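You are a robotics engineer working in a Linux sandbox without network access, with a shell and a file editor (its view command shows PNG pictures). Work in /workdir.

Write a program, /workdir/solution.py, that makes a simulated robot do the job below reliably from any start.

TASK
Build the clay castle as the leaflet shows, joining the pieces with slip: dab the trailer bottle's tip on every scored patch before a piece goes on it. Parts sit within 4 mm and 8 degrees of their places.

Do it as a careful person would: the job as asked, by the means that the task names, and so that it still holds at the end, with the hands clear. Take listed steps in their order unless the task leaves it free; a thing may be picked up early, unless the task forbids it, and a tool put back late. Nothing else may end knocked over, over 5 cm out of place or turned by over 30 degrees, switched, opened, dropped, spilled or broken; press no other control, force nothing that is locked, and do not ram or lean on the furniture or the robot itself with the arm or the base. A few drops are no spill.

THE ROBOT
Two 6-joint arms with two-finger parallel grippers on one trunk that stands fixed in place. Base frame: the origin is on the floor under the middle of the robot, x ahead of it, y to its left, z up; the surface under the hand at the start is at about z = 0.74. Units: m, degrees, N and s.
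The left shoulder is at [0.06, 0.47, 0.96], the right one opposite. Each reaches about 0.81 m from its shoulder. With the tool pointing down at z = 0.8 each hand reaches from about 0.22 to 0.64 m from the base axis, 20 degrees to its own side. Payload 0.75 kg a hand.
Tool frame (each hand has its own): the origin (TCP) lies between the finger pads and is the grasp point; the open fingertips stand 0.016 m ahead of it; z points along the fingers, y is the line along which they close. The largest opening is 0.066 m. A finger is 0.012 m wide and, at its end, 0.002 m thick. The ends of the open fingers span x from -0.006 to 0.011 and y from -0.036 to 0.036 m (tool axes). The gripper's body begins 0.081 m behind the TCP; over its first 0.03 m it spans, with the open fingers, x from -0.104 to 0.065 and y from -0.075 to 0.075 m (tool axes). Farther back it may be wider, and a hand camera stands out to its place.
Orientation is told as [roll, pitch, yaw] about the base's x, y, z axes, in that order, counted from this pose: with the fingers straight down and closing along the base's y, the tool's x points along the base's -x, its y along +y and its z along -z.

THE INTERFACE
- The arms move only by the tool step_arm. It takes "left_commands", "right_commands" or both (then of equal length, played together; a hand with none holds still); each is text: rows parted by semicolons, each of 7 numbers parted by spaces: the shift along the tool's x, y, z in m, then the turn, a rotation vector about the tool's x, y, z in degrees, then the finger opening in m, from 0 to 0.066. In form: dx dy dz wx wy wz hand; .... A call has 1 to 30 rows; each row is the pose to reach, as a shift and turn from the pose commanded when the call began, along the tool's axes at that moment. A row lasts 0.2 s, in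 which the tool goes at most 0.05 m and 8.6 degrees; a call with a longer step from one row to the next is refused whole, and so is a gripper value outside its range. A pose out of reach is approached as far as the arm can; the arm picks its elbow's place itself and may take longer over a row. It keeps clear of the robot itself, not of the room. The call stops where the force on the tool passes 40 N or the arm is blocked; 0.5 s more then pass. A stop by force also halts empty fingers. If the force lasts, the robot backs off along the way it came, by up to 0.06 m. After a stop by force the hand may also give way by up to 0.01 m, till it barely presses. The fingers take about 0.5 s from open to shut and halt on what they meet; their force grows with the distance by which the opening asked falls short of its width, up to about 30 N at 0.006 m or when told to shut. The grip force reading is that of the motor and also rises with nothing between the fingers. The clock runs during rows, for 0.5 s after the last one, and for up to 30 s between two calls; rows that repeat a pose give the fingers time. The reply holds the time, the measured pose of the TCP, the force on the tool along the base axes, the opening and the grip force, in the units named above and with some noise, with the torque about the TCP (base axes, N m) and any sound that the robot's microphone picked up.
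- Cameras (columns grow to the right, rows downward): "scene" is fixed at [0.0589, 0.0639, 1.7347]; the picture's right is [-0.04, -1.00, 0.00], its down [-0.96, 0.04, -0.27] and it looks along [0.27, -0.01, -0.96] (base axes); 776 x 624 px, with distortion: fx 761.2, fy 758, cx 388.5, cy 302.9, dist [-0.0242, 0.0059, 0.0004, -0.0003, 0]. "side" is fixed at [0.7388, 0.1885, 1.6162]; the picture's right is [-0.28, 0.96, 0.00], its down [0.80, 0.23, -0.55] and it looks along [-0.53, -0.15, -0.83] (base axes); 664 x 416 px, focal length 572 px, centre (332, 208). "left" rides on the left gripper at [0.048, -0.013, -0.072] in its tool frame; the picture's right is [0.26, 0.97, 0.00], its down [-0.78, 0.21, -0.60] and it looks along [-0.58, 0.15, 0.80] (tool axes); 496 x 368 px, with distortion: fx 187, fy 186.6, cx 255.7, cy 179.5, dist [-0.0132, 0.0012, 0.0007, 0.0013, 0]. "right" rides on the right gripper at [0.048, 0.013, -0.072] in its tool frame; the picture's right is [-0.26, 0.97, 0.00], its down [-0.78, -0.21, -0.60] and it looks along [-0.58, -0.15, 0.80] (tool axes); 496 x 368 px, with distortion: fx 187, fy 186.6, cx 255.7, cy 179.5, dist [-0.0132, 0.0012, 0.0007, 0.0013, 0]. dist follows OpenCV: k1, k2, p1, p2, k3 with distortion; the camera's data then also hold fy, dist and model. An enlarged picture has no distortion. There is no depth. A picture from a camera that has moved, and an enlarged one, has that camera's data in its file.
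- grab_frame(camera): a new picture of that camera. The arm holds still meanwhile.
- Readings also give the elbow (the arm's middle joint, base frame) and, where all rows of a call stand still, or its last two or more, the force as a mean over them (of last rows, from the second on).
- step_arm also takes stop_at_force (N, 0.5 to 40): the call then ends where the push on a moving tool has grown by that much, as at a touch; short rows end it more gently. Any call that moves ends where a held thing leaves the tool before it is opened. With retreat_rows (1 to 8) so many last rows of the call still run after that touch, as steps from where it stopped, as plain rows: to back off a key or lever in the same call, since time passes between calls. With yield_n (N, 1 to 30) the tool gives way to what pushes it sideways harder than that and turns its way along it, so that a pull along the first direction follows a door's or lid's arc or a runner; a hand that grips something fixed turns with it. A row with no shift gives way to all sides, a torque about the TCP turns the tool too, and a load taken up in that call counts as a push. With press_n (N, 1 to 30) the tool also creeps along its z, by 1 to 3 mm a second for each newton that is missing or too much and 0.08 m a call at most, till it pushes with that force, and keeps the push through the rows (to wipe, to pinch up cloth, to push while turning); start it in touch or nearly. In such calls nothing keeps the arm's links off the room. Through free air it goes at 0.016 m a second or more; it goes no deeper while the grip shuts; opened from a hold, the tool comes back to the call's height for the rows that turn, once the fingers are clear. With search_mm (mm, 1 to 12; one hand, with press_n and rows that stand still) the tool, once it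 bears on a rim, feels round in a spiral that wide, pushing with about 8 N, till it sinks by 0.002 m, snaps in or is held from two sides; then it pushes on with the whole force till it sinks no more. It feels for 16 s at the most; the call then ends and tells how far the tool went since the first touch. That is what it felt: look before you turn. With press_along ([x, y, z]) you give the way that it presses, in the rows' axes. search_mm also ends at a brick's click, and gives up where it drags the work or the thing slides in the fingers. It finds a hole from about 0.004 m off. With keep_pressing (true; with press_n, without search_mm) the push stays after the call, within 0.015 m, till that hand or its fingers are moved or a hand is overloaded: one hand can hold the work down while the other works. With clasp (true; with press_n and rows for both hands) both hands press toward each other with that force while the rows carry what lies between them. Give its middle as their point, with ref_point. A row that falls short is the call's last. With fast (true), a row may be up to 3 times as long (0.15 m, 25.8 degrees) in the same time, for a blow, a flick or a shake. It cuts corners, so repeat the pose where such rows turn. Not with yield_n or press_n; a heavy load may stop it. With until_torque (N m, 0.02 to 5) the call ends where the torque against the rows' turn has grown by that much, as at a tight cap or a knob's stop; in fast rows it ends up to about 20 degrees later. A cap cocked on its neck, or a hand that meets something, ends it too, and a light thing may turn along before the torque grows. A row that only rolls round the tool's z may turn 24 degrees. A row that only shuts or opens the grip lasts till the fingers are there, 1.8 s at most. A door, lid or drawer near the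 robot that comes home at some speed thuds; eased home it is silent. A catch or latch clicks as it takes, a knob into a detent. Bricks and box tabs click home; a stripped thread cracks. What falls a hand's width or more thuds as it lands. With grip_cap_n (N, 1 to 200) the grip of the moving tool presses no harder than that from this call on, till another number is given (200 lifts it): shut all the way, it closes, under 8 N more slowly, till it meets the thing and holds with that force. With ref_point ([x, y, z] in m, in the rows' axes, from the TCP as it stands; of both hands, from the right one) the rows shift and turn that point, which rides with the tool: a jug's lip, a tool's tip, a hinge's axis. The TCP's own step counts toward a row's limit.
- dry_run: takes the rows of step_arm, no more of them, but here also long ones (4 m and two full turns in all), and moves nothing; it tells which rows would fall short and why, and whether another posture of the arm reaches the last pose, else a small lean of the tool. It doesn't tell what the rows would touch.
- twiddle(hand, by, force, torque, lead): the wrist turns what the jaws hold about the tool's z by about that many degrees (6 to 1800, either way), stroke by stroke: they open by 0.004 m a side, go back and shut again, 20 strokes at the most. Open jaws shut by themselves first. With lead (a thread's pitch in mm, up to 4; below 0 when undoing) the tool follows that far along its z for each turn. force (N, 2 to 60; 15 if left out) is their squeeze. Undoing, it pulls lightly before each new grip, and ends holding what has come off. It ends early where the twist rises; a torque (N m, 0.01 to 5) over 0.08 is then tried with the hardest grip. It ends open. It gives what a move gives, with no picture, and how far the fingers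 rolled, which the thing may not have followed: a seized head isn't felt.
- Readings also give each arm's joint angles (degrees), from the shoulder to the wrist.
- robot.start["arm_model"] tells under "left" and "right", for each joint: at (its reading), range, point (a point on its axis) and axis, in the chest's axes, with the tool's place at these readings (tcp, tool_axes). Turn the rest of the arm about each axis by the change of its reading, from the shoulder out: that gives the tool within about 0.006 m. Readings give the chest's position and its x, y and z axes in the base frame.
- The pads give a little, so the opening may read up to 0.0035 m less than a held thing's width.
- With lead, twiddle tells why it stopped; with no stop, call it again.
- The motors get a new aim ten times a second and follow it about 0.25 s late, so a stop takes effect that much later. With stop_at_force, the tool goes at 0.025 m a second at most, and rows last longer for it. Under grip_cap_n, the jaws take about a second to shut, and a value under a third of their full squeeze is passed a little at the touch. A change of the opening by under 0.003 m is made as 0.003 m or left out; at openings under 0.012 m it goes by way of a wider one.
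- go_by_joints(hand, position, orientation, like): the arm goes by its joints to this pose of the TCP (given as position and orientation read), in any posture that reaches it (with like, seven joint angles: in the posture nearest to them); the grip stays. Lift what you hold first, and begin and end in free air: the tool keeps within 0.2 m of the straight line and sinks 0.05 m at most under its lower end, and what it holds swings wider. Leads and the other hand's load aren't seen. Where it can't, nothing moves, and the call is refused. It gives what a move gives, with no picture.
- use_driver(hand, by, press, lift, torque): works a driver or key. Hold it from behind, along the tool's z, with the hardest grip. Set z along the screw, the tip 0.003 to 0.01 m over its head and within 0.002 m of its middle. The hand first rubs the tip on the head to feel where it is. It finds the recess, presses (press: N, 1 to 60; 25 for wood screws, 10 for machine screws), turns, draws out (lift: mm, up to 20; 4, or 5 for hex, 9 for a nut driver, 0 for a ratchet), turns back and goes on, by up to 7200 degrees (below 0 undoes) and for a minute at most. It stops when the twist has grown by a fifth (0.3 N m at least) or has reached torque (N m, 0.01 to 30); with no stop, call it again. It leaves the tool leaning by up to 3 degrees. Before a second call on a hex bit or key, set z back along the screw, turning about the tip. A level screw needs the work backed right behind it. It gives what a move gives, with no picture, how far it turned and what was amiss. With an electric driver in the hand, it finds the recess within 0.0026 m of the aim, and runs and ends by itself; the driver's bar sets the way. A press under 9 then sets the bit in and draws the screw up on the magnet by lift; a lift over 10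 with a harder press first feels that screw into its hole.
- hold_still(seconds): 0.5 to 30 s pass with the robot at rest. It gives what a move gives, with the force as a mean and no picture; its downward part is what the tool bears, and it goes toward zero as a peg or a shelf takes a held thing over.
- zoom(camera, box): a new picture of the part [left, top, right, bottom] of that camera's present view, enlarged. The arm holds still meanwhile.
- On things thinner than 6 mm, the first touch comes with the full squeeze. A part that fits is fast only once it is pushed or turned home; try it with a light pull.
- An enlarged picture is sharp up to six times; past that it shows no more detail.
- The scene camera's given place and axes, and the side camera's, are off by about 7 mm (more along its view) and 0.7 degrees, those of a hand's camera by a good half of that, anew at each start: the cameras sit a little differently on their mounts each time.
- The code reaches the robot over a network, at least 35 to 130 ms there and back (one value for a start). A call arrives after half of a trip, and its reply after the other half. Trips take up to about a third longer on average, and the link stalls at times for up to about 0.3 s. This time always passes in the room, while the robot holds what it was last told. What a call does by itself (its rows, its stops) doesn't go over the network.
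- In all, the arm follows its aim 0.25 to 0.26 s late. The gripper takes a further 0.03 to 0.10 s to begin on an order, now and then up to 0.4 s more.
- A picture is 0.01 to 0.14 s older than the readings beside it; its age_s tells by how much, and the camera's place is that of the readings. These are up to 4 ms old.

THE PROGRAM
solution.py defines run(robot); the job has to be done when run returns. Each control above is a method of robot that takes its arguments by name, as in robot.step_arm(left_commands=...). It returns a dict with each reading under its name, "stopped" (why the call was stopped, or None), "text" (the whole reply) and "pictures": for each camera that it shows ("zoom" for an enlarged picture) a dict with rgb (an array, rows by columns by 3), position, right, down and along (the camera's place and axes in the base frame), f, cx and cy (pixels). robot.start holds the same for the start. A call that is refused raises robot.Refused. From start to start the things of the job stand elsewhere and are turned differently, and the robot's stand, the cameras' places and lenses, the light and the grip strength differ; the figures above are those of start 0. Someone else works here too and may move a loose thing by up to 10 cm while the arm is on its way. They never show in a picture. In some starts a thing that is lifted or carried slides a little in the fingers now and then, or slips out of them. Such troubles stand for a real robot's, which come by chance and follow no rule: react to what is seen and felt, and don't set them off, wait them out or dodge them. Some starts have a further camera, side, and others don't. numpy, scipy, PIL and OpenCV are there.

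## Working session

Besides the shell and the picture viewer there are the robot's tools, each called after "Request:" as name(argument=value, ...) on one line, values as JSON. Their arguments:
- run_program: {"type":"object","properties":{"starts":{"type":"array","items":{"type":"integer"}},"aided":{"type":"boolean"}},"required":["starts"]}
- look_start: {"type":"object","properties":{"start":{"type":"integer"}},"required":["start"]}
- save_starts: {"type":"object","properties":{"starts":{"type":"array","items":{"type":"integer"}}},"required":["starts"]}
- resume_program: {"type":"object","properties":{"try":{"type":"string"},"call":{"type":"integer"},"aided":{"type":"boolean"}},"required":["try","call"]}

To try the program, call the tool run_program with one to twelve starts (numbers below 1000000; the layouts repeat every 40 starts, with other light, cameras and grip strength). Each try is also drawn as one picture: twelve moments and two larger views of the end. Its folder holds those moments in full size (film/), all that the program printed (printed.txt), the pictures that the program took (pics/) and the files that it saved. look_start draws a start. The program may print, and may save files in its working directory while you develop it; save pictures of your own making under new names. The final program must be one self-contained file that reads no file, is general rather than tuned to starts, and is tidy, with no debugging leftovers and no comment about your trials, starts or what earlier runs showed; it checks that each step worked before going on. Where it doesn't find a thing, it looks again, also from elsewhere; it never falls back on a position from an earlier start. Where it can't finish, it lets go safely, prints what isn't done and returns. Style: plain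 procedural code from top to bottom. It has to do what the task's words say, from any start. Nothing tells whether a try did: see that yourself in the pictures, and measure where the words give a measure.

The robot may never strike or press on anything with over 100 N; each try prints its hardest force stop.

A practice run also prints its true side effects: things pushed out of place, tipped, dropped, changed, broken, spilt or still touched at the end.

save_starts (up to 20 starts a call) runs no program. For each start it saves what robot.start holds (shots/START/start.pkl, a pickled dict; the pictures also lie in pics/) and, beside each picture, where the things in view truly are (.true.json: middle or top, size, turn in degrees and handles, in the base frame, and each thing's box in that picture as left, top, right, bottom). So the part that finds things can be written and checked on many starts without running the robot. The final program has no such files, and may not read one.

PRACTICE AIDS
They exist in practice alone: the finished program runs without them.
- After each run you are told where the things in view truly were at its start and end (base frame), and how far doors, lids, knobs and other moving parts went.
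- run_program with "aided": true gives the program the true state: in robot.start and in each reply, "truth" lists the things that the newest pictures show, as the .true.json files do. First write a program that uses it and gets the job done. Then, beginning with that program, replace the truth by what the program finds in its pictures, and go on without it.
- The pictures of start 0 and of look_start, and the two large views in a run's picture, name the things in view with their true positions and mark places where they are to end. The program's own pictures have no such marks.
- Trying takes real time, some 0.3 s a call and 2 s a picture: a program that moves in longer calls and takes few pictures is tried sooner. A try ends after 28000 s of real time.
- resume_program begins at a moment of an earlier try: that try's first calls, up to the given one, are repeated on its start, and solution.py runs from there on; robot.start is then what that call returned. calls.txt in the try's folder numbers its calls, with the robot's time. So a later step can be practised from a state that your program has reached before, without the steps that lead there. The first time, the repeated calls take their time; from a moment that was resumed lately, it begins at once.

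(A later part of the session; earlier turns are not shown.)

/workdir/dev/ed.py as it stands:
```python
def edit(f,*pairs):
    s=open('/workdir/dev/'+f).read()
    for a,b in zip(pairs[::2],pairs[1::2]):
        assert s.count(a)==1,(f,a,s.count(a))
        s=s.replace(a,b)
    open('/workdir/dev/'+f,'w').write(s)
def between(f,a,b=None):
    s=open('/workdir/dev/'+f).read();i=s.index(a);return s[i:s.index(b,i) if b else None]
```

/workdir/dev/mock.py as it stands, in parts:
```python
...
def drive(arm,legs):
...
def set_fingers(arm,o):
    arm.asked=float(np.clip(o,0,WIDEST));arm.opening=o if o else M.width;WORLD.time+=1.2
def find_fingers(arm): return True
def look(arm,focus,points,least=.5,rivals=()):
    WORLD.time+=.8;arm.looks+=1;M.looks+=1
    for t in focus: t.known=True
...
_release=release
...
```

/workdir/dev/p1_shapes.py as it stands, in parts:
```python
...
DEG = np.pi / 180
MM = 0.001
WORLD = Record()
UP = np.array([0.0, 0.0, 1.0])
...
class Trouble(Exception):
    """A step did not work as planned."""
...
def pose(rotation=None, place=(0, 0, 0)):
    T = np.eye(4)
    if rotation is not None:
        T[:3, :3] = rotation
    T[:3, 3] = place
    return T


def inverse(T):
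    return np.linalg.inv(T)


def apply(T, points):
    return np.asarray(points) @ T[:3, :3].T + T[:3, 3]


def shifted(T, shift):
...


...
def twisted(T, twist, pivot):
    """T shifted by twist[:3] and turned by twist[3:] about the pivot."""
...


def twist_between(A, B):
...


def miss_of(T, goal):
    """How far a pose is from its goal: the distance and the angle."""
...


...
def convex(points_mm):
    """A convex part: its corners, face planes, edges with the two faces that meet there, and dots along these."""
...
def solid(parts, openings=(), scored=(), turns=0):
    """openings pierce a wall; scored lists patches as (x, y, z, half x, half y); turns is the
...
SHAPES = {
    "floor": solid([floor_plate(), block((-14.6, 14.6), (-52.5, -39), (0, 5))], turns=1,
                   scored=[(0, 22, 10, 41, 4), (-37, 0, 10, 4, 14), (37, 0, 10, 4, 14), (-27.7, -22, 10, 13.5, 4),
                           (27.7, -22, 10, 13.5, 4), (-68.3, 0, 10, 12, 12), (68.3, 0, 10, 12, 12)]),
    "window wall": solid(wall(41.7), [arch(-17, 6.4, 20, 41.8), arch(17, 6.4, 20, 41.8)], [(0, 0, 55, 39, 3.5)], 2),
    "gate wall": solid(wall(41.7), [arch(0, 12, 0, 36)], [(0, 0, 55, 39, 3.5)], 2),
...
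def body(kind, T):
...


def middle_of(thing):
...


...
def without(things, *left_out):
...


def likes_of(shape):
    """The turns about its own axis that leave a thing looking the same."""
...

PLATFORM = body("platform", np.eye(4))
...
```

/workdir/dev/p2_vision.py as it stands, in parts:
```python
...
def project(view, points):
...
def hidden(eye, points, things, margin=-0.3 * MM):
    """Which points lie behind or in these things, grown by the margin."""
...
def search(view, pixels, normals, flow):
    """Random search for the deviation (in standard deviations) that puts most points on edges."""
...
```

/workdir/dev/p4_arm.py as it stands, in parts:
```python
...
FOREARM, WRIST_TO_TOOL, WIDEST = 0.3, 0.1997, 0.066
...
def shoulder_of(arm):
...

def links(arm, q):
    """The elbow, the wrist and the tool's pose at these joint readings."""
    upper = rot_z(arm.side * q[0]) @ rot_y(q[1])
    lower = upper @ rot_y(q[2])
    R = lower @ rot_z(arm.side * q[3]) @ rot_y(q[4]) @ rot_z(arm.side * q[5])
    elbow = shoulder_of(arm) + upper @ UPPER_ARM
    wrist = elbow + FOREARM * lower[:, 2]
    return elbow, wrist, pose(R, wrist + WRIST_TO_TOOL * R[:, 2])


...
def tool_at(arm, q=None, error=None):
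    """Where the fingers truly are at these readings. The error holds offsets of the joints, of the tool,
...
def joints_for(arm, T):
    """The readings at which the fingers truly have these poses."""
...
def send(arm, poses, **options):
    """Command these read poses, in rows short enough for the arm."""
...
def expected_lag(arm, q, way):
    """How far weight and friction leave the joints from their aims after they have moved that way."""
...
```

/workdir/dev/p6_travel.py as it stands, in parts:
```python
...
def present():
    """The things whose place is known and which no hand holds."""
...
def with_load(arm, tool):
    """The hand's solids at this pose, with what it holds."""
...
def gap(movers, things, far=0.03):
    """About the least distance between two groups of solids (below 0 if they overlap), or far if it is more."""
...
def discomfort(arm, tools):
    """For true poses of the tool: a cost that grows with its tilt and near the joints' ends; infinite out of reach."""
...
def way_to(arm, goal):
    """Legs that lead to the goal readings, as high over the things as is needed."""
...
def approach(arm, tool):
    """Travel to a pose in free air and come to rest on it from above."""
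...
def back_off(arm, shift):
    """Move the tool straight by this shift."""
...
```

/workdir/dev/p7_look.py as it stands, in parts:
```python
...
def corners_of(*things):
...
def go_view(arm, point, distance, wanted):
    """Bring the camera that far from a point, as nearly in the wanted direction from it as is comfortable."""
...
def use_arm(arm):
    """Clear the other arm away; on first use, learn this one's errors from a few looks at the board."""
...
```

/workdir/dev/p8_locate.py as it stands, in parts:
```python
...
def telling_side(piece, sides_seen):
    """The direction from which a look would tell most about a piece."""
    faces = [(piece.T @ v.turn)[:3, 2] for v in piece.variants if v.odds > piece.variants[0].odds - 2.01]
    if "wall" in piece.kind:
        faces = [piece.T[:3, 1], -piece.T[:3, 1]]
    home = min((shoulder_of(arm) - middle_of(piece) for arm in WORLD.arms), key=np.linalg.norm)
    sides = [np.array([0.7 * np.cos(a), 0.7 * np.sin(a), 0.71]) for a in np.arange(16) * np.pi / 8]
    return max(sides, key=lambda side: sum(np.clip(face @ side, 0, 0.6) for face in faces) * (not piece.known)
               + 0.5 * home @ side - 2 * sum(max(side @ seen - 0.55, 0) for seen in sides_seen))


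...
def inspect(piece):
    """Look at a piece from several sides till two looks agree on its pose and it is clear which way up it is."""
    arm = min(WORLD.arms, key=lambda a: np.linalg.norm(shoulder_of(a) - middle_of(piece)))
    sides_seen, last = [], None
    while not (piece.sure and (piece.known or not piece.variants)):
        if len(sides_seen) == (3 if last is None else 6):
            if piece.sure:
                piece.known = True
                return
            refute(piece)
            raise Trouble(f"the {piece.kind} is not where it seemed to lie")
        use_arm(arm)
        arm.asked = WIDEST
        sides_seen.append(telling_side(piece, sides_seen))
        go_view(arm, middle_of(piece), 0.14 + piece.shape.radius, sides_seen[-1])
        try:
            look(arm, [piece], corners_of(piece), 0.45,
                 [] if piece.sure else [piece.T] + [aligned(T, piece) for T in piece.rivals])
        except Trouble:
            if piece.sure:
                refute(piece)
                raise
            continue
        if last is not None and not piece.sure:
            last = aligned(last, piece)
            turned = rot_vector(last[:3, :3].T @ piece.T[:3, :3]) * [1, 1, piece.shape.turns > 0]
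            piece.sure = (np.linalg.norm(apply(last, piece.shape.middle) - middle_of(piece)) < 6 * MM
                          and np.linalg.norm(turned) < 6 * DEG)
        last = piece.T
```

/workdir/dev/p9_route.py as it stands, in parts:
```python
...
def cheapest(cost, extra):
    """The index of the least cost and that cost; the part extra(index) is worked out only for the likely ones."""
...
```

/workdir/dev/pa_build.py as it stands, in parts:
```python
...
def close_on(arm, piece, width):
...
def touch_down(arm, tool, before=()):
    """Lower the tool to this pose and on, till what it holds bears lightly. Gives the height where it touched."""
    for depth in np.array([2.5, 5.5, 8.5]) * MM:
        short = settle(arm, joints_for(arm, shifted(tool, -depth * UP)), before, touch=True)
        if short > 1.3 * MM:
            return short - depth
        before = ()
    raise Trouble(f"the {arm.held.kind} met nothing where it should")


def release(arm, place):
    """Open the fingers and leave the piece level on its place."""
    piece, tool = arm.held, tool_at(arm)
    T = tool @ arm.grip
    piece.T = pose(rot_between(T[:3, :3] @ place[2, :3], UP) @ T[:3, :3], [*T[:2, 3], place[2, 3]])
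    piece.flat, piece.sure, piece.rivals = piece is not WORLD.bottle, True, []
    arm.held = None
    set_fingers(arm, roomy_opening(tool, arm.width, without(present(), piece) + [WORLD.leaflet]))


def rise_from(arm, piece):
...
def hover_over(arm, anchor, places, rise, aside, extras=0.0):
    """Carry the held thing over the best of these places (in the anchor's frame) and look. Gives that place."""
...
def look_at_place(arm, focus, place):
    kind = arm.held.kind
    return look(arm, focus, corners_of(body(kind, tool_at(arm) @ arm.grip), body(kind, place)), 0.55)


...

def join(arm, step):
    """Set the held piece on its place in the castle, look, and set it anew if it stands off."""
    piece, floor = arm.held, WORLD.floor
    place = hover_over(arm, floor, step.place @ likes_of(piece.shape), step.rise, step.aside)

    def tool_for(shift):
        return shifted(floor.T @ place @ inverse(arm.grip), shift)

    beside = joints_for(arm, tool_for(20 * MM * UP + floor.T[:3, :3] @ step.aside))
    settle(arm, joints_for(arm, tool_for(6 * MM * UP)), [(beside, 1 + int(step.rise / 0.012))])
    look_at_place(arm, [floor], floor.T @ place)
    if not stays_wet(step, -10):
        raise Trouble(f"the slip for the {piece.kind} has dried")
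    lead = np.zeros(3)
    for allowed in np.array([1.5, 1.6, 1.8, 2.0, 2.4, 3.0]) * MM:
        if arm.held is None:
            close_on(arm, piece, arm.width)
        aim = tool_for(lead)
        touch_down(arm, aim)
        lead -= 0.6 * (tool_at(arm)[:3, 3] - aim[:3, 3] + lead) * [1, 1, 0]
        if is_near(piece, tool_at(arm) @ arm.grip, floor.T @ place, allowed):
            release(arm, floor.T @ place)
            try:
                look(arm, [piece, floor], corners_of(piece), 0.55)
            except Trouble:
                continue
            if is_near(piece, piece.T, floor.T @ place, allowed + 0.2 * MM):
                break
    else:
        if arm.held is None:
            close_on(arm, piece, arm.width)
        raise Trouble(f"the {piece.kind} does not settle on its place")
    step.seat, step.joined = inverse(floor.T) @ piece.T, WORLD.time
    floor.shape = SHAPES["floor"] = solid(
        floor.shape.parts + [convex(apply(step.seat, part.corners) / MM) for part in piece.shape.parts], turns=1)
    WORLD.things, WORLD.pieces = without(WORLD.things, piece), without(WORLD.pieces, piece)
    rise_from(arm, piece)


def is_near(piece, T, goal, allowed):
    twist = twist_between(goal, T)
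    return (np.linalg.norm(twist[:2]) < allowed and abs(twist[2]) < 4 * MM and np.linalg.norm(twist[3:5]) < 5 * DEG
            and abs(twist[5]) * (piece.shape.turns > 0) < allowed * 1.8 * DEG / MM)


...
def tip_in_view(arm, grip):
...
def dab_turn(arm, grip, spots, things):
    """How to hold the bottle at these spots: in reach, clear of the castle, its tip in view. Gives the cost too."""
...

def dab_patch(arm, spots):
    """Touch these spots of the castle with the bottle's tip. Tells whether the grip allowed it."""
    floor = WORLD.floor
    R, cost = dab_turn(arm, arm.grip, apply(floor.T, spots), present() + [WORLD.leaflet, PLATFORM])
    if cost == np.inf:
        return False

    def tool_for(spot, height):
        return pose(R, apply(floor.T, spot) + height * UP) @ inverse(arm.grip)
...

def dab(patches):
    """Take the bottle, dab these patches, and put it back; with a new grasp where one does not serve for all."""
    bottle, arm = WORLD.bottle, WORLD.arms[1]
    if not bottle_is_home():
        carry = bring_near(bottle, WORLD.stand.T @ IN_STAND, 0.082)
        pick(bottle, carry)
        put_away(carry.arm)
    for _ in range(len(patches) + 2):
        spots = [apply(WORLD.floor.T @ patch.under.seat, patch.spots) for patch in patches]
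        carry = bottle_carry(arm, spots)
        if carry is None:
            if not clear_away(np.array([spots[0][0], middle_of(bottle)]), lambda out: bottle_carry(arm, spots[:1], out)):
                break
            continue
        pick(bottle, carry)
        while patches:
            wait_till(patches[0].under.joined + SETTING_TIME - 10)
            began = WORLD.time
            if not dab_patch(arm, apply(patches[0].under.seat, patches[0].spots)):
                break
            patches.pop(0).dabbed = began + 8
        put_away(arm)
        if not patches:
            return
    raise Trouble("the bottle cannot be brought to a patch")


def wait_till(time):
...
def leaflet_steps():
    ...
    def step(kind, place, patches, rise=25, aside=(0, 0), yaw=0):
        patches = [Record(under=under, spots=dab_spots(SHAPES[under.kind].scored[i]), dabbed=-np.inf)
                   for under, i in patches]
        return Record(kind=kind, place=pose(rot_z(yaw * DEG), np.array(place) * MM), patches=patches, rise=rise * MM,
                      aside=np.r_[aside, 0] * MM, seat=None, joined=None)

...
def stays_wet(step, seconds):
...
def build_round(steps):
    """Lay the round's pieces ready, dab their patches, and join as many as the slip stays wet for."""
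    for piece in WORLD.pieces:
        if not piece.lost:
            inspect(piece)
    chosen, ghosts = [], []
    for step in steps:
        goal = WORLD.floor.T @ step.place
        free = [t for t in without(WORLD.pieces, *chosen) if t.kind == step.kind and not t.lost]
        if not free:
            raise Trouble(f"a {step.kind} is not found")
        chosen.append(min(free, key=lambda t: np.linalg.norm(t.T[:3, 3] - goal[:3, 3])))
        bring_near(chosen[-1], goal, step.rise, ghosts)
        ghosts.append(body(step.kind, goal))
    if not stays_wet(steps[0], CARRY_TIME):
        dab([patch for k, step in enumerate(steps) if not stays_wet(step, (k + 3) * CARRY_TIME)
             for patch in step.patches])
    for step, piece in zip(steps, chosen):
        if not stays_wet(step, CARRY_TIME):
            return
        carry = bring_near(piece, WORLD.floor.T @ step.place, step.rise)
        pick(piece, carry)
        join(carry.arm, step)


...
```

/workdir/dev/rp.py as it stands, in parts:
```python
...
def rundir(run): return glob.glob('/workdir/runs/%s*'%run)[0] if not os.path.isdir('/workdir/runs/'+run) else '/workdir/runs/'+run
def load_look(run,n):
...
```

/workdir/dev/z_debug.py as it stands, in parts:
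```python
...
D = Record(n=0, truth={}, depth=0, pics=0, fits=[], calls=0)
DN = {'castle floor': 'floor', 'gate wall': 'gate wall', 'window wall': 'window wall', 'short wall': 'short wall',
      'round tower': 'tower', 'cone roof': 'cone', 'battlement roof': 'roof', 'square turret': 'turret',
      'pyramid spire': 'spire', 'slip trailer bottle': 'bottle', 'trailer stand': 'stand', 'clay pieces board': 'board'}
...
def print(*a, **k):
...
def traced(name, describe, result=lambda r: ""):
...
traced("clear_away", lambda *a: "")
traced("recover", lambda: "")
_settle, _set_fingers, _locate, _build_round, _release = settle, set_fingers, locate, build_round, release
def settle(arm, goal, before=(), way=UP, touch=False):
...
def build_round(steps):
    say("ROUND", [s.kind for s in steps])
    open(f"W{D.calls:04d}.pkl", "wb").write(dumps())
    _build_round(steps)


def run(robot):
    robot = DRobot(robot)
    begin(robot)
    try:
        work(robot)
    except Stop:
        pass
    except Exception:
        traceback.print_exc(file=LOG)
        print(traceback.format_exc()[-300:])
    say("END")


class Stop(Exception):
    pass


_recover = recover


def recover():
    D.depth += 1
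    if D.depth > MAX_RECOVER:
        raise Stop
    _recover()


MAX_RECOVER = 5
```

View /tmp/a.png

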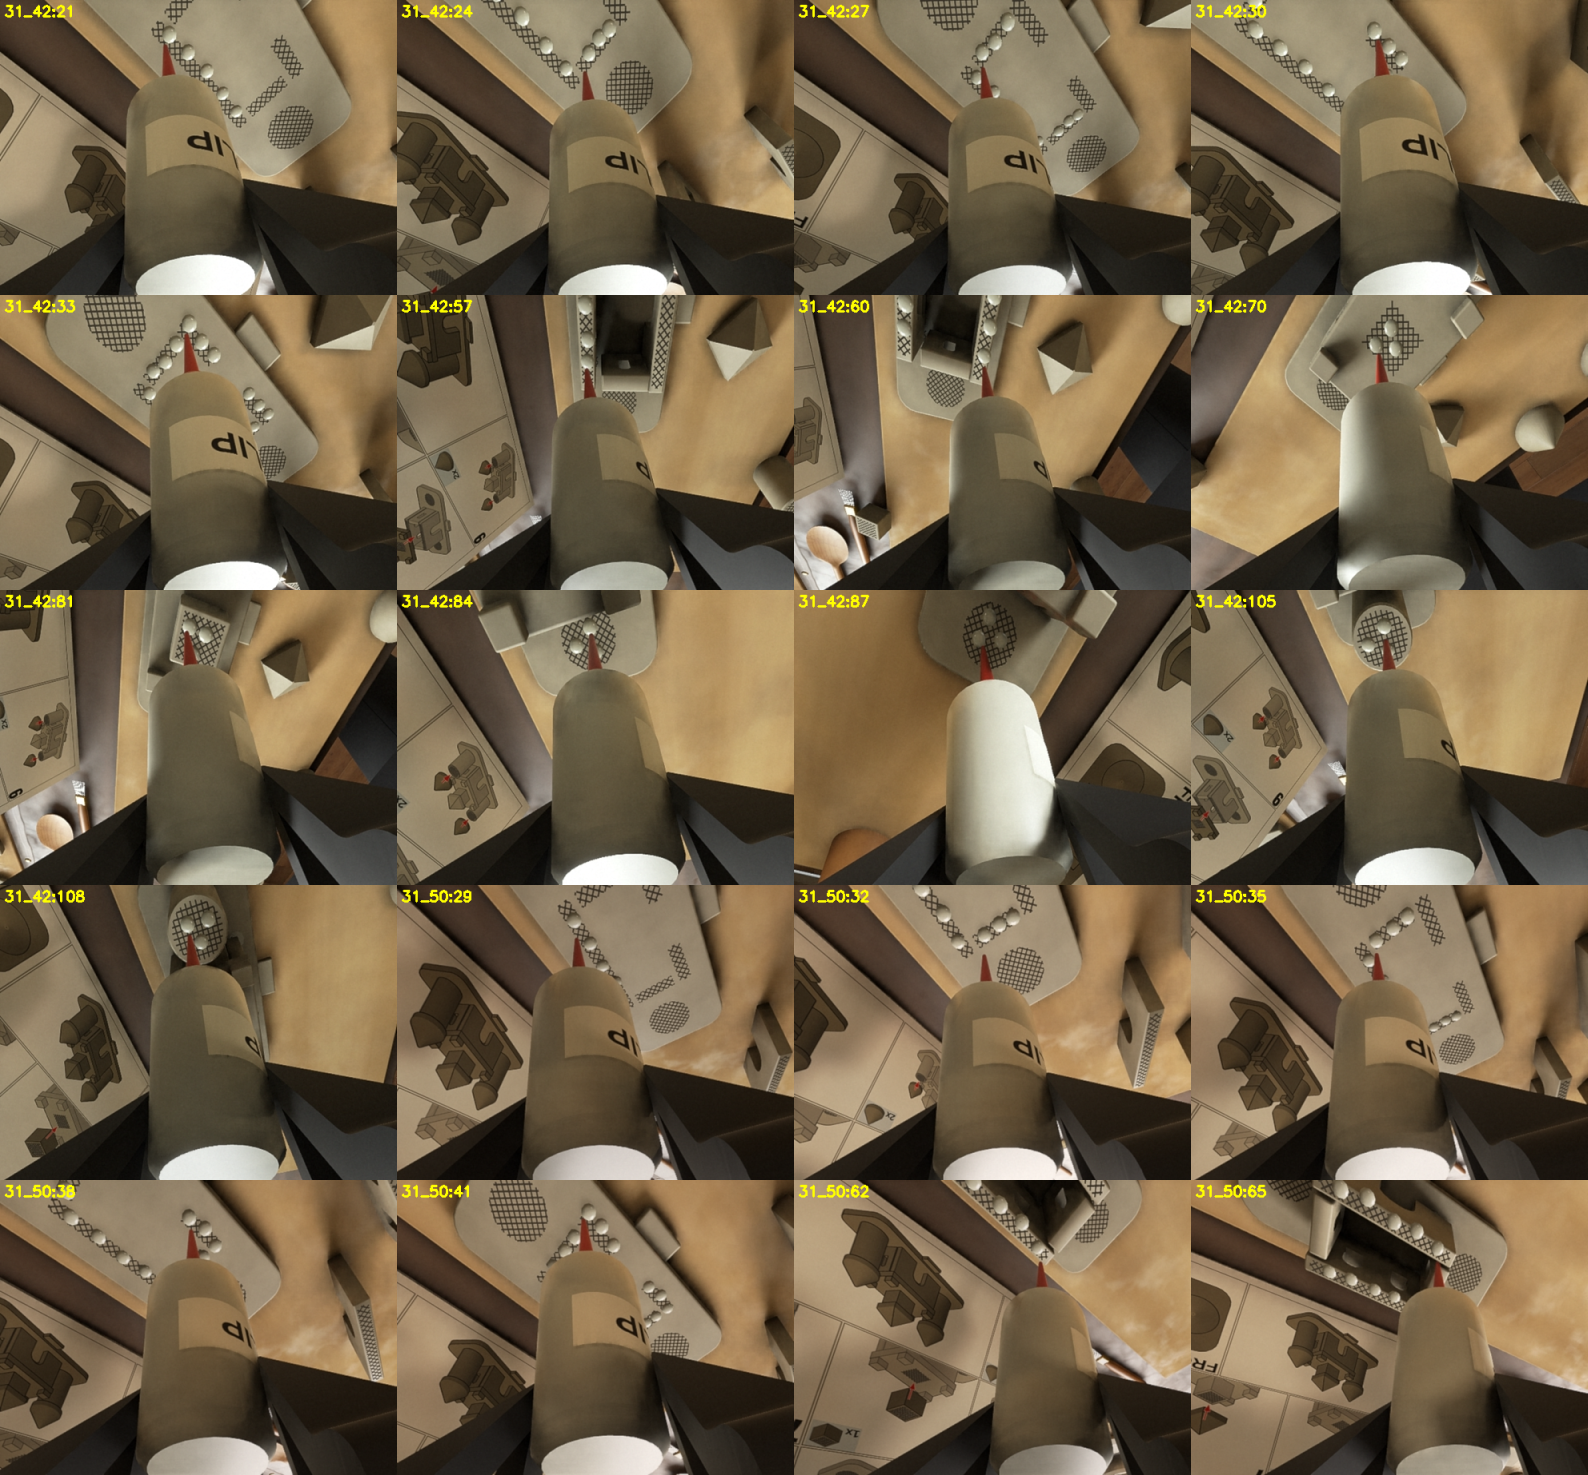

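```bash
cd /workdir; export OMP_NUM_THREADS=1; cat > /tmp/bl.py <<'EOF'
exec(open('/workdir/dev/rp.py').read())
import re
def bareness(view,spot,blockers,T):
    grid=np.stack(np.meshgrid(*[np.arange(-16,17)*0.4*MM]*2,[0]),-1)[:,:,0]
    points=apply(T,spot+grid+0.7*MM*UP);pixels=project(view,points).astype(np.float32)
    light=np.log(cv2.remap(view.rgb,pixels,None,cv2.INTER_CUBIC).mean(2).astype(np.float32)+10)
    lines=cv2.morphologyEx(cv2.GaussianBlur(light,(0,0),.7),cv2.MORPH_BLACKHAT,np.ones((7,7),np.uint8))
    m=cv2.GaussianBlur(lines,(0,0),3.0)
    c=np.s_[11:22,11:22]
    un=hidden(view.T[:3,3],points[c].reshape(-1,3),blockers,1.5*MM).any() or ((pixels[c]<3)|(pixels[c]>view.size-4)).any()
    return np.nan if un else m[c].min(),light
def one(run):
    L=open(rundir(run)+'/log.txt').read().split('\n');groups=[];on=False;out=[]
    for l in L:
        if '] dab_patch' in l: groups.append([]);on=True
        elif '] put_down' in l or '] recover' in l: on=False
        elif on and re.search(r' L\d+ ',l): groups[-1].append(int(re.search(r' L(\d+) ',l)[1]))
    for k,g in enumerate(groups):
        row=[]
        for n in (g[0],g[-1]):
            args,truth=load_look(run,n)
            patch=[p for s in itertools.chain(*WORLD.rounds) for p in s.patches][k]
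            view=look(*args)
            row.append([bareness(view,s,view.riders,WORLD.floor.T@patch.under.seat) for s in patch.spots])
        out.append(row)
    return out
from multiprocessing import Pool
R=Pool(2).map(one,['031_start%d'%s for s in (42,46,50,54,61,45)])
for i,name in enumerate(('before','after')):
    v=np.array([x[0] for o in R for row in o for x in row[i]]);print(name,len(v),np.isnan(v).mean(),np.nanpercentile(v,[0,1,5,25,50,75,95,99,100]))
    it=sorted([x for o in R for row in o for x in row[i] if not np.isnan(x[0])],key=lambda x:x[0]*(1-2*i))[:16]
    im=np.hstack([cv2.resize(((x[1]-x[1].min())/np.ptp(x[1])*255).astype(np.uint8),(96,96)) for x in it]);cv2.imwrite('/tmp/b%d.png'%i,im)
cv2.imwrite('/tmp/a.png',np.vstack([cv2.imread('/tmp/b%d.png'%i) for i in (0,1)]))
print([[int((~np.isnan([x[0] for x in row[1]])).sum()) for row in o] for o in R])
EOF
python3 /tmp/bl.py
```

```text
before 270 0.2814814814814815 [0.1   0.123 0.134 0.203 0.261 0.3   0.363 0.388 0.391]
after 270 0.36666666666666664 [0.001 0.001 0.002 0.004 0.007 0.015 0.134 0.23  0.298]
[[2, 2, 3, 0, 1, 2, 1, 3, 1, 1, 2, 2, 2], [4, 3, 3, 2, 2, 5, 5, 3, 1, 1, 1, 2, 2], [2, 3, 3, 3, 1, 3, 5, 1, 3, 2, 2, 2, 3], [1, 3, 3, 1, 1, 3, 3, 2, 2, 2, 2, 2, 3], [1, 3, 3, 1, 1, 5, 5, 2, 2, 2, 1, 3, 3], [1, 2, 2, 1, 1, 1, 1, 3, 2, 1, 3, 1, 3]]
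```

View /tmp/a.png

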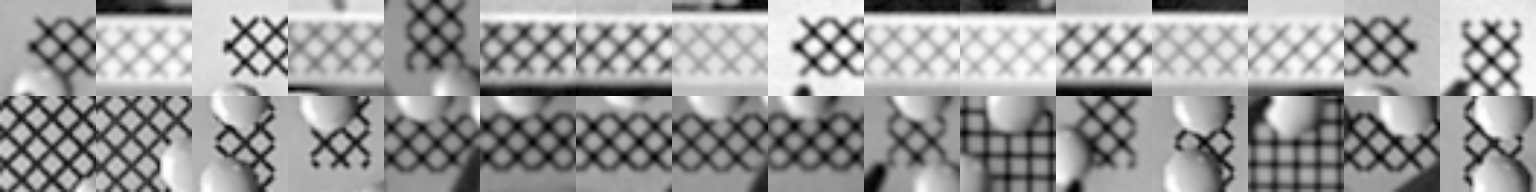

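```bash
cd /workdir; export OMP_NUM_THREADS=1; cat > /tmp/e1.py <<'EOF'
import sys; sys.path.insert(0,'/workdir/dev')
from ed import *
f='pa_build.py'
edit(f,
'for depth in np.array([2.5, 5.5, 8.5]) * MM:','for depth in np.array([2.5, 4.7, 7.0, 9.5]) * MM:',
'''    """Open the fingers and leave the piece level on its place."""
    piece, tool = arm.held, tool_at(arm)
''','''    """Stop pressing, open the fingers, and leave the piece level on its place."""
    piece = arm.held
    send(arm, [links(arm, arm.q - expected_lag(arm, arm.q, 0.3 * arm.way))[2]])
    tool = tool_at(arm)
''',
'''    kind = arm.held.kind
    return look(arm, focus, corners_of(body(kind, tool_at(arm) @ arm.grip), body(kind, place)), 0.55)
''','''    kind = arm.held.kind
    look(arm, focus, corners_of(body(kind, tool_at(arm) @ arm.grip), body(kind, place), *focus), 0.55)
''',
between(f,'def join(arm, step)','def is_near'),
'''def join(arm, step):
    """Set the held piece on its place in the castle, look, and set it anew if it stands off."""
    piece, floor = arm.held, WORLD.floor
    place = hover_over(arm, floor, step.place @ likes_of(piece.shape), step.rise, step.aside)

    def tool_for(shift):
        return shifted(floor.T @ place @ inverse(arm.grip), shift)

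    beside = joints_for(arm, tool_for(20 * MM * UP + floor.T[:3, :3] @ step.aside))
    settle(arm, joints_for(arm, tool_for(6 * MM * UP)), [(beside, 1 + int(step.rise / 0.012))])
    look_at_place(arm, [floor], floor.T @ place)
    if not stays_wet(step, -10):
        raise Trouble(f"the slip for the {piece.kind} has dried")
    lead, step.tried = np.zeros(3), piece
    for allowed in np.array([1.5, 1.6, 1.8, 2.0, 2.4, 3.0]) * MM:
        aim = tool_for(lead)
        touch_down(arm, aim)
        lead -= 0.6 * (tool_at(arm)[:3, 3] - aim[:3, 3] + lead) * [1, 1, 0]
        if is_near(piece, tool_at(arm) @ arm.grip, floor.T @ place, allowed):
            release(arm, floor.T @ place)
            if seat_seen(arm, piece) is None or is_near(piece, piece.T, floor.T @ place, allowed + 0.3 * MM):
                rise_from(arm, piece)
                if confirm(arm, step, piece):
                    return
                settle(arm, joints_for(arm, piece.T @ inverse(arm.grip)))
            close_on(arm, piece, arm.width)
    raise Trouble(f"the {piece.kind} does not settle on its place")


def seat_seen(arm, piece):
    """Look how a piece stands on the castle; None if the picture does not tell."""
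    try:
        look(arm, [piece, WORLD.floor], corners_of(piece, WORLD.floor), 0.55)
    except Trouble:
        return None
    return inverse(WORLD.floor.T) @ piece.T


def confirm(arm, step, piece):
    """Look at a piece that was set on the castle; if it stands in its place, it is part of the castle from now on."""
    floor = WORLD.floor
    before, seat = inverse(floor.T) @ piece.T, seat_seen(arm, piece)
    if seat is None:
        raise Trouble(f"the {piece.kind} is not seen on the castle")
    if miss_of(seat, before)[0] < 2 * MM:
        seat = twisted(seat, 0.35 * twist_between(seat, before), seat[:3, 3])
    if not any(is_near(piece, seat, place, 3.8 * MM) for place in step.place @ likes_of(piece.shape)):
        return False
    step.seat, step.joined = seat, WORLD.time
    floor.shape = SHAPES["floor"] = solid(
        floor.shape.parts + [convex(apply(seat, part.corners) / MM) for part in piece.shape.parts], turns=1)
    WORLD.things, WORLD.pieces = without(WORLD.things, piece), without(WORLD.pieces, piece)
    return True


def review(step):
    """After a trouble, see whether the piece that was being set down stands in its place after all."""
    piece, goal, step.tried = step.tried, WORLD.floor.T @ step.place, None
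    if piece.lost or np.linalg.norm(piece.T[:3, 3] - goal[:3, 3]) < 0.02:
        arm, last = nearest_arm(goal[:3, 3]), (piece.T, piece.lost)
        use_arm(arm)
        piece.T, piece.lost = goal, False
        go_view(arm, middle_of(piece), 0.17, UP + 0.5 * WORLD.floor.T[:3, :3] @ np.sign(step.place[:3, 3] * [1, 1, 0]))
        if seat_seen(arm, piece) is None or not confirm(arm, step, piece):
            piece.T, piece.lost = last


''',
'''abs(twist[5]) * (piece.shape.turns > 0) < allowed * 1.8 * DEG / MM)''','''abs(twist[5]) * (piece.shape.turns > 0) < allowed * 1.9 * DEG / MM)''',
between(f,'def dab_patch','def dab(patches'),
'''def look_at_spots(arm, spots):
    """Look at spots of the castle and at the bottle in the hand."""
    bottle = apply(tool_at(arm) @ arm.grip, [(0, 0, 0), (0, 0, 0.13)])
    return look(arm, [WORLD.floor], np.vstack([apply(WORLD.floor.T, spots), bottle]))


def survey_spots(arm, tool, spots):
    """Look at spots of the castle from that place above this tool pose where the bottle hides the fewest."""
    points, things = apply(WORLD.floor.T, spots), present() + WORLD.fixtures
    shifts = np.array(list(itertools.product(range(-45, 46, 15), range(-45, 46, 15), (25, 50)))) * MM
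    tools = np.array([shifted(tool, shift) for shift in shifts])

    def hindrance(i):
        arm.lens.T, hand = tools[i] @ arm.mount, with_load(arm, tools[i])
        eye, pixels = arm.lens.T[:3, 3], project(arm.lens, points)
        unseen = hidden(eye, points, hand, 6 * MM) | hidden(eye, points + 2 * MM * UP, things)
        unseen |= ((pixels < 10) | (pixels > arm.lens.size - 10)).any(1)
        return unseen.sum() if gap(hand, things) > 7 * MM else np.inf

    best, _ = cheapest(np.linalg.norm(shifts, axis=1) / 0.05 + 0.2 * discomfort(arm, tools), hindrance)
    goal = joints_for(arm, tools[best])
    drive(arm, way_to(arm, goal) + [(goal, 3), (goal, 1)])
    return look_at_spots(arm, spots)


def is_bare(view, spot):
    """Whether the score lines still show on a spot of the castle; a drop of slip covers them."""
    grid = np.stack(np.meshgrid(*2 * [np.arange(-16, 17) * 0.4 * MM], [0.7 * MM]), -1)[:, :, 0]
    points, core = apply(WORLD.floor.T, spot + grid), np.s_[11:22, 11:22]
    pixels = project(view, points).astype(np.float32)
    if ((pixels[core] < 3) | (pixels[core] > view.size - 4)).any() or hidden(
            view.T[:3, 3], points[core].reshape(-1, 3), view.riders, 1.5 * MM).any():
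        return False
    light = np.log(cv2.remap(view.rgb, pixels, None, cv2.INTER_CUBIC).mean(2).astype(np.float32) + 10)
    lines = cv2.morphologyEx(cv2.GaussianBlur(light, (0, 0), 0.7), cv2.MORPH_BLACKHAT, np.ones((7, 7), np.uint8))
    return cv2.GaussianBlur(lines, (0, 0), 3.0)[core].min() > 0.06


def dab_patch(arm, spots):
    """Touch these spots of the castle with the bottle's tip till each shows a drop. False if the grip won't do."""
    floor = WORLD.floor
    R, cost = dab_turn(arm, arm.grip, apply(floor.T, spots), present() + [WORLD.leaflet, PLATFORM])
    if cost == np.inf:
        return False

    def tool_for(spot, height):
        return pose(R, apply(floor.T, spot) + height * UP) @ inverse(arm.grip)

    survey_spots(arm, tool_for(spots[0], 0), spots[:1])
    for attempt in range(3):
        approach(arm, tool_for(spots[0], 8 * MM))
        if tip_in_view(arm, arm.grip):
            look_at_spots(arm, spots)
        touched, before = -attempt * MM, ()
        for spot in spots:
            touched += 0.7 * touch_down(arm, tool_for(spot, touched), before)
            if touched > 6 * MM:
                raise Trouble("the bottle met something on its way down")
            before = [(joints_for(arm, shifted(tool_at(arm), 9 * MM * UP)), 2)]
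        back_off(arm, 15 * MM * UP)
        view = survey_spots(arm, tool_for(spots[-1], 0), spots)
        spots = np.array([spot for spot in spots if is_bare(view, spot)])
        if len(spots) <= attempt // 2:
            return True
    raise Trouble("no slip comes onto a patch")


''',
'seat=None, joined=None)','tried=None, seat=None, joined=None)',
'''    """Lay the round's pieces ready, dab their patches, and join as many as the slip stays wet for."""
''','''    """Lay the round's pieces ready, dab their patches, and join as many as the slip stays wet for."""
    if steps[0].tried is not None:
        return review(steps[0])
''')
edit('p8_locate.py','''    arm = min(WORLD.arms, key=lambda a: np.linalg.norm(shoulder_of(a) - middle_of(piece)))
''','''    arm = nearest_arm(middle_of(piece))
''','''    home = min((shoulder_of(arm) - middle_of(piece) for arm in WORLD.arms), key=np.linalg.norm)
''','''    home = shoulder_of(nearest_arm(middle_of(piece))) - middle_of(piece)
''')
edit('p4_arm.py','''def links(arm, q):''','''def nearest_arm(point):
    return min(WORLD.arms, key=lambda arm: np.linalg.norm(shoulder_of(arm) - point))


def links(arm, q):''')
edit('z_debug.py','''    except Stop:
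''','''        pickle.dump(robot.grab_frame(camera="scene").get("truth"), open("end.pkl", "wb"))
    except Stop:
''','''traced("recover"''','''traced("is_bare", None, lambda r: "BARE" * int(r))
traced("review", lambda s: s.kind)
traced("recover"''',
'''    _build_round(steps)
''','''    _build_round(steps)
    if PULL and all(s.joined for s in steps):
        for s in steps:
            pull_test(s)


def release(arm, place):
    D.last_release = (arm, arm.grip, arm.width)
    _release(arm, place)


_confirm = confirm


def confirm(arm, step, piece):
    step.held_as = D.last_release
    return _confirm(arm, step, piece)


def pull_test(step):
    arm, grip, width = step.held_as
    wait_till(step.joined + 35)
    use_arm(arm)
    floor = WORLD.floor
    arm.asked = min(width + 11 * MM, WIDEST)
    for _ in range(2):
        approach(arm, shifted(floor.T @ step.seat @ inverse(grip), 0.04 * UP))
        look(arm, [floor], corners_of(floor))
    tool = floor.T @ step.seat @ inverse(grip)
    for _ in range(2):
        settle(arm, joints_for(arm, shifted(tool, 1 * MM * UP)))
    set_fingers(arm, 0)
    q0, cmd, z0 = arm.q, arm.command, tool_at(arm)[2, 3]
    def state():
        tr = WORLD.robot.grab_frame(camera=arm.name)["truth"]
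        f = [t for t in tr if t["name"] == "castle floor"]
        p = [t for t in tr if DN.get(t["name"]) == step.kind]
        p = min(p, key=lambda t: np.linalg.norm(np.array(t["centre"]) - (floor.T @ step.seat)[:3, 3])) if p else None
        return (f[0]["centre"][2] if f else np.nan), (p["centre"][2] if p else np.nan)
    a = state()
    drive(arm, [(joints_for(arm, shifted(tool_at(arm), 16 * MM * UP)), 6)])
    b = state()
    print("PULL", step.kind, "tool %.0f floor %.0f piece %.0f" % ((tool_at(arm)[2, 3] - z0) / MM, (b[0] - a[0]) / MM, (b[1] - a[1]) / MM))
    drive(arm, [(q0, 6)])
    set_fingers(arm, min(width + 11 * MM, WIDEST))
    back_off(arm, 0.05 * UP)
''','MAX_RECOVER = 5','MAX_RECOVER = 5\nPULL = True')
edit('mock.py','def find_fingers','def send(*a): WORLD.time+=.7\ndef is_bare(*a): return False\ndef find_fingers')
EOF
python3 /tmp/e1.py; ./build.sh dev/z_debug.py; timeout 550 python3 dev/mock.py 3 2 5 9 2>&1 | tail -30
```

```text
2482 solution.py
== 3: 803s looks 113 age 147 cpu 14 route 0.6s cost 3.9 hits set()
   l:sho 0>0 B20/121 r:win 30>30* r:sho 0>0* r:sho 10>10* r:gat 20>20* B20/121 r:roo 0>0* B20/121 r:tur 0>0* B20/121 r:spi 20>20* r:tow 0>0* r:tow 20>20* B20/121 r:con 0>0* r:con 10>10*
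== 2: 804s looks 115 age 143 cpu 15 route 0.7s cost 3.3 hits set()
   l:sho 0>0 B20/121 r:win 30>30* r:sho 0>0* r:sho 0>0* r:gat 20>20* B20/121 r:roo 0>0* B20/121 l:tur 30>50* B20/121 r:spi 10>10* r:tow 0>0* r:tow 30>30* B20/121 r:con 0>0* r:con 0>0*
== 5: 786s looks 113 age 138 cpu 13 route 0.7s cost 3.2 hits set()
   B20/121 r:win 30>30* r:sho 0>0* r:sho 0>0* r:gat 20>20* B20/121 r:roo 0>0* B20/121 r:tur 0>0* l:tow 0>0 B20/121 r:spi 0>0* r:tow 10>10* l:tow 30>30* B20/121 r:con 0>0* r:con 10>10*
== 9: 877s looks 121 age 155 cpu 16 route 1.4s cost 9.9 hits set()
   l:sho 10>10 B30/121 l:win 40>40* l:sho 30>30* r:sho 30>60* l:gat 30>30* r:roo 0>0 B20/121 l:roo 30>30* B20/121 l:tur 30>30* l:tow 20>20 B30/121 l:spi 30>30* l:tow 20>20* r:tow 40>40* B20/121 l:con 40>40* r:con 40>40*
```

Request:
run_program(starts=[45,47,53,40], aided=true)

```text
start 45: the program ran to its end; ended at 648 s after 395 calls; force stops 0; side effects: none; picture: runs/032_start45/film.png
truly, at the start (base frame, m): castle floor middle [0.438, -0.103, 0.753], turned 88.0 degrees; gate wall middle [0.373, 0.07, 0.776], turned -90.0 degrees; window wall middle [0.445, 0.055, 0.776], turned -90.0 degrees; short wall middle [0.307, -0.157, 0.776], turned -24.0 degrees; round tower middle [0.455, 0.2, 0.783], turned 38.0 degrees; cone roof middle [0.316, -0.207, 0.769], turned 92.0 degrees; short wall middle [0.279, -0.113, 0.776], turned 152.0 degrees; round tower middle [0.321, 0.202, 0.783], turned 31.0 degrees; cone roof middle [0.287, -0.374, 0.769], turned -73.0 degrees; battlement roof middle [0.449, -0.261, 0.758], turned -92.0 degrees; square turret middle [0.343, -0.105, 0.762], turned -178.0 degrees; pyramid spire middle [0.255, -0.028, 0.765], turned -173.0 degrees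; slip trailer bottle middle [0.395, -0.405, 0.829], turned -90.0 degrees; trailer stand middle [0.395, -0.405, 0.786], turned -90.0 degrees; clay pieces board middle [0.365, -0.12, 0.744], turned -90.0 degrees; wire scoring tool middle [0.523, 0.159, 0.746], turned -86.0 degrees
truly, at the end (base frame, m): castle floor middle [0.421, -0.119, 0.753], turned 88.0 degrees; gate wall middle [0.438, -0.12, 0.786], turned -92.0 degrees; window wall middle [0.392, -0.12, 0.786], turned -92.0 degrees; short wall middle [0.414, -0.155, 0.786], turned 177.0 degrees; round tower middle [0.455, 0.2, 0.783], turned 38.0 degrees; cone roof middle [0.316, -0.207, 0.769], turned 92.0 degrees; short wall middle [0.417, -0.083, 0.786], turned 178.0 degrees; round tower middle [0.321, 0.202, 0.783], turned 31.0 degrees; cone roof middle [0.287, -0.374, 0.769], turned -73.0 degrees; battlement roof middle [0.415, -0.119, 0.823], turned -92.0 degrees; square turret middle [0.415, -0.119, 0.838], turned 178.0 degrees; pyramid spire middle [0.255, -0.028, 0.765], turned -173.0 degrees; slip trailer bottle middle [0.397, -0.404, 0.829], turned -88.0 degrees; trailer stand middle [0.396, -0.405, 0.786], turned -90.0 degrees; black engobe brush middle [0.518, 0.6, 0.746], turned -88.0 degrees; slip brush middle [0.518, 0.37, 0.746], turned -93.0 degrees
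PULL window wall tool 7 floor 7 piece 7
PULL short wall tool 6 floor 5 piece 6
PULL short wall tool 6 floor 6 piece 5
PULL gate wall tool 7 floor 8 piece 7
PULL roof tool 4 floor 4 piece 4
PULL turret tool 3 floor 3 piece 3
636 s: no grasp takes the spire to its place
641 s: no grasp takes the spire to its place
641 s: no grasp takes the spire to its place
641 s: no grasp takes the spire to its place
641 s: no grasp takes the spire to its place

start 47: the program ran to its end; ended at 1172 s after 646 calls; force stops 0; side effects: none; picture: runs/032_start47/film.png
truly, at the start (base frame, m): castle floor middle [0.418, -0.07, 0.753], turned -90.0 degrees; gate wall middle [0.373, 0.12, 0.776], turned -90.0 degrees; window wall middle [0.445, 0.105, 0.776], turned -90.0 degrees; short wall middle [0.266, -0.047, 0.776], turned 63.0 degrees; round tower middle [0.258, 0.25, 0.783], turned -80.0 degrees; cone roof middle [0.344, -0.212, 0.769], turned -11.0 degrees; short wall middle [0.391, 0.047, 0.776], turned 175.0 degrees; round tower middle [0.475, 0.205, 0.783], turned -34.0 degrees; cone roof middle [0.256, -0.263, 0.769], turned -90.0 degrees; battlement roof middle [0.425, -0.248, 0.758], turned -90.0 degrees; square turret middle [0.311, 0.144, 0.762], turned -61.0 degrees; pyramid spire middle [0.361, -0.283, 0.765], turned 3.0 degrees; slip trailer bottle middle [0.395, -0.355, 0.829], turned -90.0 degrees; trailer stand middle [0.395, -0.355, 0.786], turned -90.0 degrees; clay pieces board middle [0.365, -0.07, 0.744], turned -90.0 degrees; castle leaflet middle [0.622, -0.09, 0.873], turned -90.0 degrees
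truly, at the end (base frame, m): castle floor middle [0.391, -0.078, 0.753], turned -92.0 degrees; gate wall middle [0.376, -0.078, 0.786], turned -92.0 degrees; window wall middle [0.423, -0.079, 0.786], turned -92.0 degrees; short wall middle [0.396, -0.115, 0.786], turned -3.0 degrees; round tower middle [0.394, -0.147, 0.793], turned -113.0 degrees; cone roof middle [0.4, -0.01, 0.849], turned -31.0 degrees; short wall middle [0.4, -0.041, 0.786], turned 177.0 degrees; round tower middle [0.401, -0.012, 0.793], turned 4.0 degrees; cone roof middle [0.395, -0.146, 0.849], turned -154.0 degrees; battlement roof middle [0.399, -0.077, 0.823], turned -93.0 degrees; square turret middle [0.398, -0.079, 0.838], turned -3.0 degrees; pyramid spire middle [0.398, -0.077, 0.87], turned 88.0 degrees; slip trailer bottle middle [0.393, -0.357, 0.829], turned -84.0 degrees; black engobe brush middle [0.518, 0.65, 0.746], turned -88.0 degrees; trailer stand middle [0.394, -0.356, 0.786], turned -91.0 degrees; slip brush middle [0.518, 0.42, 0.746], turned -93.0 degrees
PULL window wall tool 3 floor 4 piece 3
PULL short wall tool 4 floor 4 piece 4
PULL short wall tool 6 floor 5 piece 6
PULL gate wall tool 4 floor 4 piece 4
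PULL roof tool 4 floor 5 piece 5
PULL turret tool 0 floor 1 piece 1
PULL spire tool 1 floor 2 piece 1
PULL tower tool 5 floor 4 piece 6
PULL tower tool 6 floor 4 piece 7
PULL cone tool 6 floor 4 piece 5
PULL cone tool 6 floor 4 piece 6

start 53: the program ran to its end; ended at 1213 s after 661 calls; force stops 0; side effects: none; picture: runs/032_start53/film.png
truly, at the start (base frame, m): castle floor middle [0.368, -0.07, 0.753], turned -90.0 degrees; gate wall middle [0.323, 0.12, 0.776], turned -90.0 degrees; window wall middle [0.395, 0.105, 0.776], turned -90.0 degrees; short wall middle [0.421, 0.218, 0.776], turned -119.0 degrees; round tower middle [0.3, 0.21, 0.783], turned 179.0 degrees; cone roof middle [0.225, -0.165, 0.769], turned 178.0 degrees; short wall middle [0.38, 0.19, 0.776], turned -111.0 degrees; round tower middle [0.215, 0.051, 0.783], turned -19.0 degrees; cone roof middle [0.283, -0.104, 0.769], turned -6.0 degrees; battlement roof middle [0.327, -0.233, 0.758], turned 116.0 degrees; square turret middle [0.28, 0.137, 0.762], turned 156.0 degrees; pyramid spire middle [0.265, -0.022, 0.765], turned 125.0 degrees; slip trailer bottle middle [0.345, -0.355, 0.829], turned -90.0 degrees; wire scoring tool middle [0.473, 0.209, 0.746], turned -86.0 degrees; clay pieces board middle [0.315, -0.07, 0.744], turned -90.0 degrees; castle leaflet middle [0.572, -0.09, 0.873], turned -90.0 degrees
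truly, at the end (base frame, m): castle floor middle [0.344, -0.07, 0.753], turned -88.0 degrees; gate wall middle [0.328, -0.07, 0.786], turned 92.0 degrees; window wall middle [0.372, -0.068, 0.786], turned -88.0 degrees; short wall middle [0.352, -0.107, 0.786], turned -179.0 degrees; round tower middle [0.353, -0.137, 0.793], turned -162.0 degrees; cone roof middle [0.355, -0.138, 0.849], turned 103.0 degrees; short wall middle [0.35, -0.033, 0.786], turned -178.0 degrees; round tower middle [0.352, -0.002, 0.793], turned 73.0 degrees; cone roof middle [0.35, 0.0, 0.849], turned 118.0 degrees; battlement roof middle [0.351, -0.066, 0.823], turned 92.0 degrees; square turret middle [0.353, -0.065, 0.837], turned -88.0 degrees; pyramid spire middle [0.353, -0.069, 0.868], turned 92.0 degrees; slip trailer bottle middle [0.34, -0.358, 0.829], turned -83.0 degrees; black engobe brush middle [0.468, 0.65, 0.746], turned -88.0 degrees; trailer stand middle [0.341, -0.356, 0.786], turned -91.0 degrees; slip brush middle [0.468, 0.42, 0.746], turned -93.0 degrees
PULL window wall tool 3 floor 3 piece 3
PULL short wall tool 5 floor 4 piece 5
PULL short wall tool 6 floor 5 piece 5
PULL gate wall tool 3 floor 4 piece 3
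PULL roof tool 5 floor 5 piece 5
PULL turret tool 2 floor 2 piece 2
835 s: the right hand lost its hold
PULL spire tool 4 floor 4 piece 4
PULL tower tool 4 floor 3 piece 3
PULL tower tool 7 floor 5 piece 8
PULL cone tool 4 floor 3 piece 4
PULL cone tool 5 floor 4 piece 5

start 40: the program ran to its end; ended at 1036 s after 584 calls; force stops 0; side effects: none; picture: runs/032_start40/film.png
truly, at the start (base frame, m): castle floor middle [0.365, 0.041, 0.753], turned 0.0 degrees; gate wall middle [0.323, 0.17, 0.776], turned -90.0 degrees; window wall middle [0.395, 0.155, 0.776], turned -90.0 degrees; short wall middle [0.362, 0.317, 0.767], turned 2.0 degrees; round tower middle [0.368, 0.259, 0.783], turned -143.0 degrees; cone roof middle [0.278, -0.085, 0.769], turned -125.0 degrees; short wall middle [0.423, 0.227, 0.776], turned 91.0 degrees; round tower middle [0.29, 0.304, 0.783], turned 139.0 degrees; cone roof middle [0.256, -0.302, 0.769], turned 139.0 degrees; battlement roof middle [0.356, -0.194, 0.758], turned 7.0 degrees; square turret middle [0.221, 0.057, 0.762], turned -169.0 degrees; pyramid spire middle [0.209, -0.015, 0.765], turned -13.0 degrees; clay pieces board middle [0.315, -0.02, 0.744], turned -90.0 degrees; slip trailer bottle middle [0.345, -0.305, 0.829], turned -90.0 degrees; castle leaflet middle [0.572, -0.04, 0.873], turned -90.0 degrees; wire scoring tool middle [0.473, 0.259, 0.746], turned -86.0 degrees
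truly, at the end (base frame, m): castle floor middle [0.339, 0.064, 0.753], turned 1.0 degrees; gate wall middle [0.339, 0.048, 0.786], turned -179.0 degrees; window wall middle [0.339, 0.094, 0.786], turned -179.0 degrees; short wall middle [0.378, 0.07, 0.786], turned -89.0 degrees; round tower middle [0.273, 0.069, 0.793], turned 117.0 degrees; cone roof middle [0.278, -0.085, 0.769], turned -125.0 degrees; short wall middle [0.303, 0.071, 0.786], turned 91.0 degrees; round tower middle [0.407, 0.074, 0.794], turned 79.0 degrees; cone roof middle [0.256, -0.302, 0.769], turned 139.0 degrees; battlement roof middle [0.34, 0.074, 0.823], turned -180.0 degrees; square turret middle [0.34, 0.075, 0.838], turned -179.0 degrees; pyramid spire middle [0.341, 0.075, 0.869], turned -88.0 degrees; black engobe brush middle [0.468, 0.7, 0.746], turned -88.0 degrees; slip trailer bottle middle [0.343, -0.306, 0.829], turned -100.0 degrees; slip brush middle [0.468, 0.47, 0.746], turned -93.0 degrees; trailer stand middle [0.344, -0.306, 0.786], turned -89.0 degrees
PULL window wall tool 6 floor 6 piece 6
PULL short wall tool 6 floor 5 piece 6
PULL short wall tool 6 floor 7 piece 6
PULL gate wall tool 6 floor 7 piece 6
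PULL roof tool 2 floor 2 piece 2
PULL turret tool 5 floor 4 piece 5
866 s: the left hand lost its hold
PULL tower tool 7 floor 5 piece 8
PULL tower tool 6 floor 4 piece 5
1014 s: no grasp takes the cone to its place
1024 s: no grasp takes the cone to its place
1024 s: no grasp takes the cone to its place
1024 s: no grasp takes the cone to its place
```

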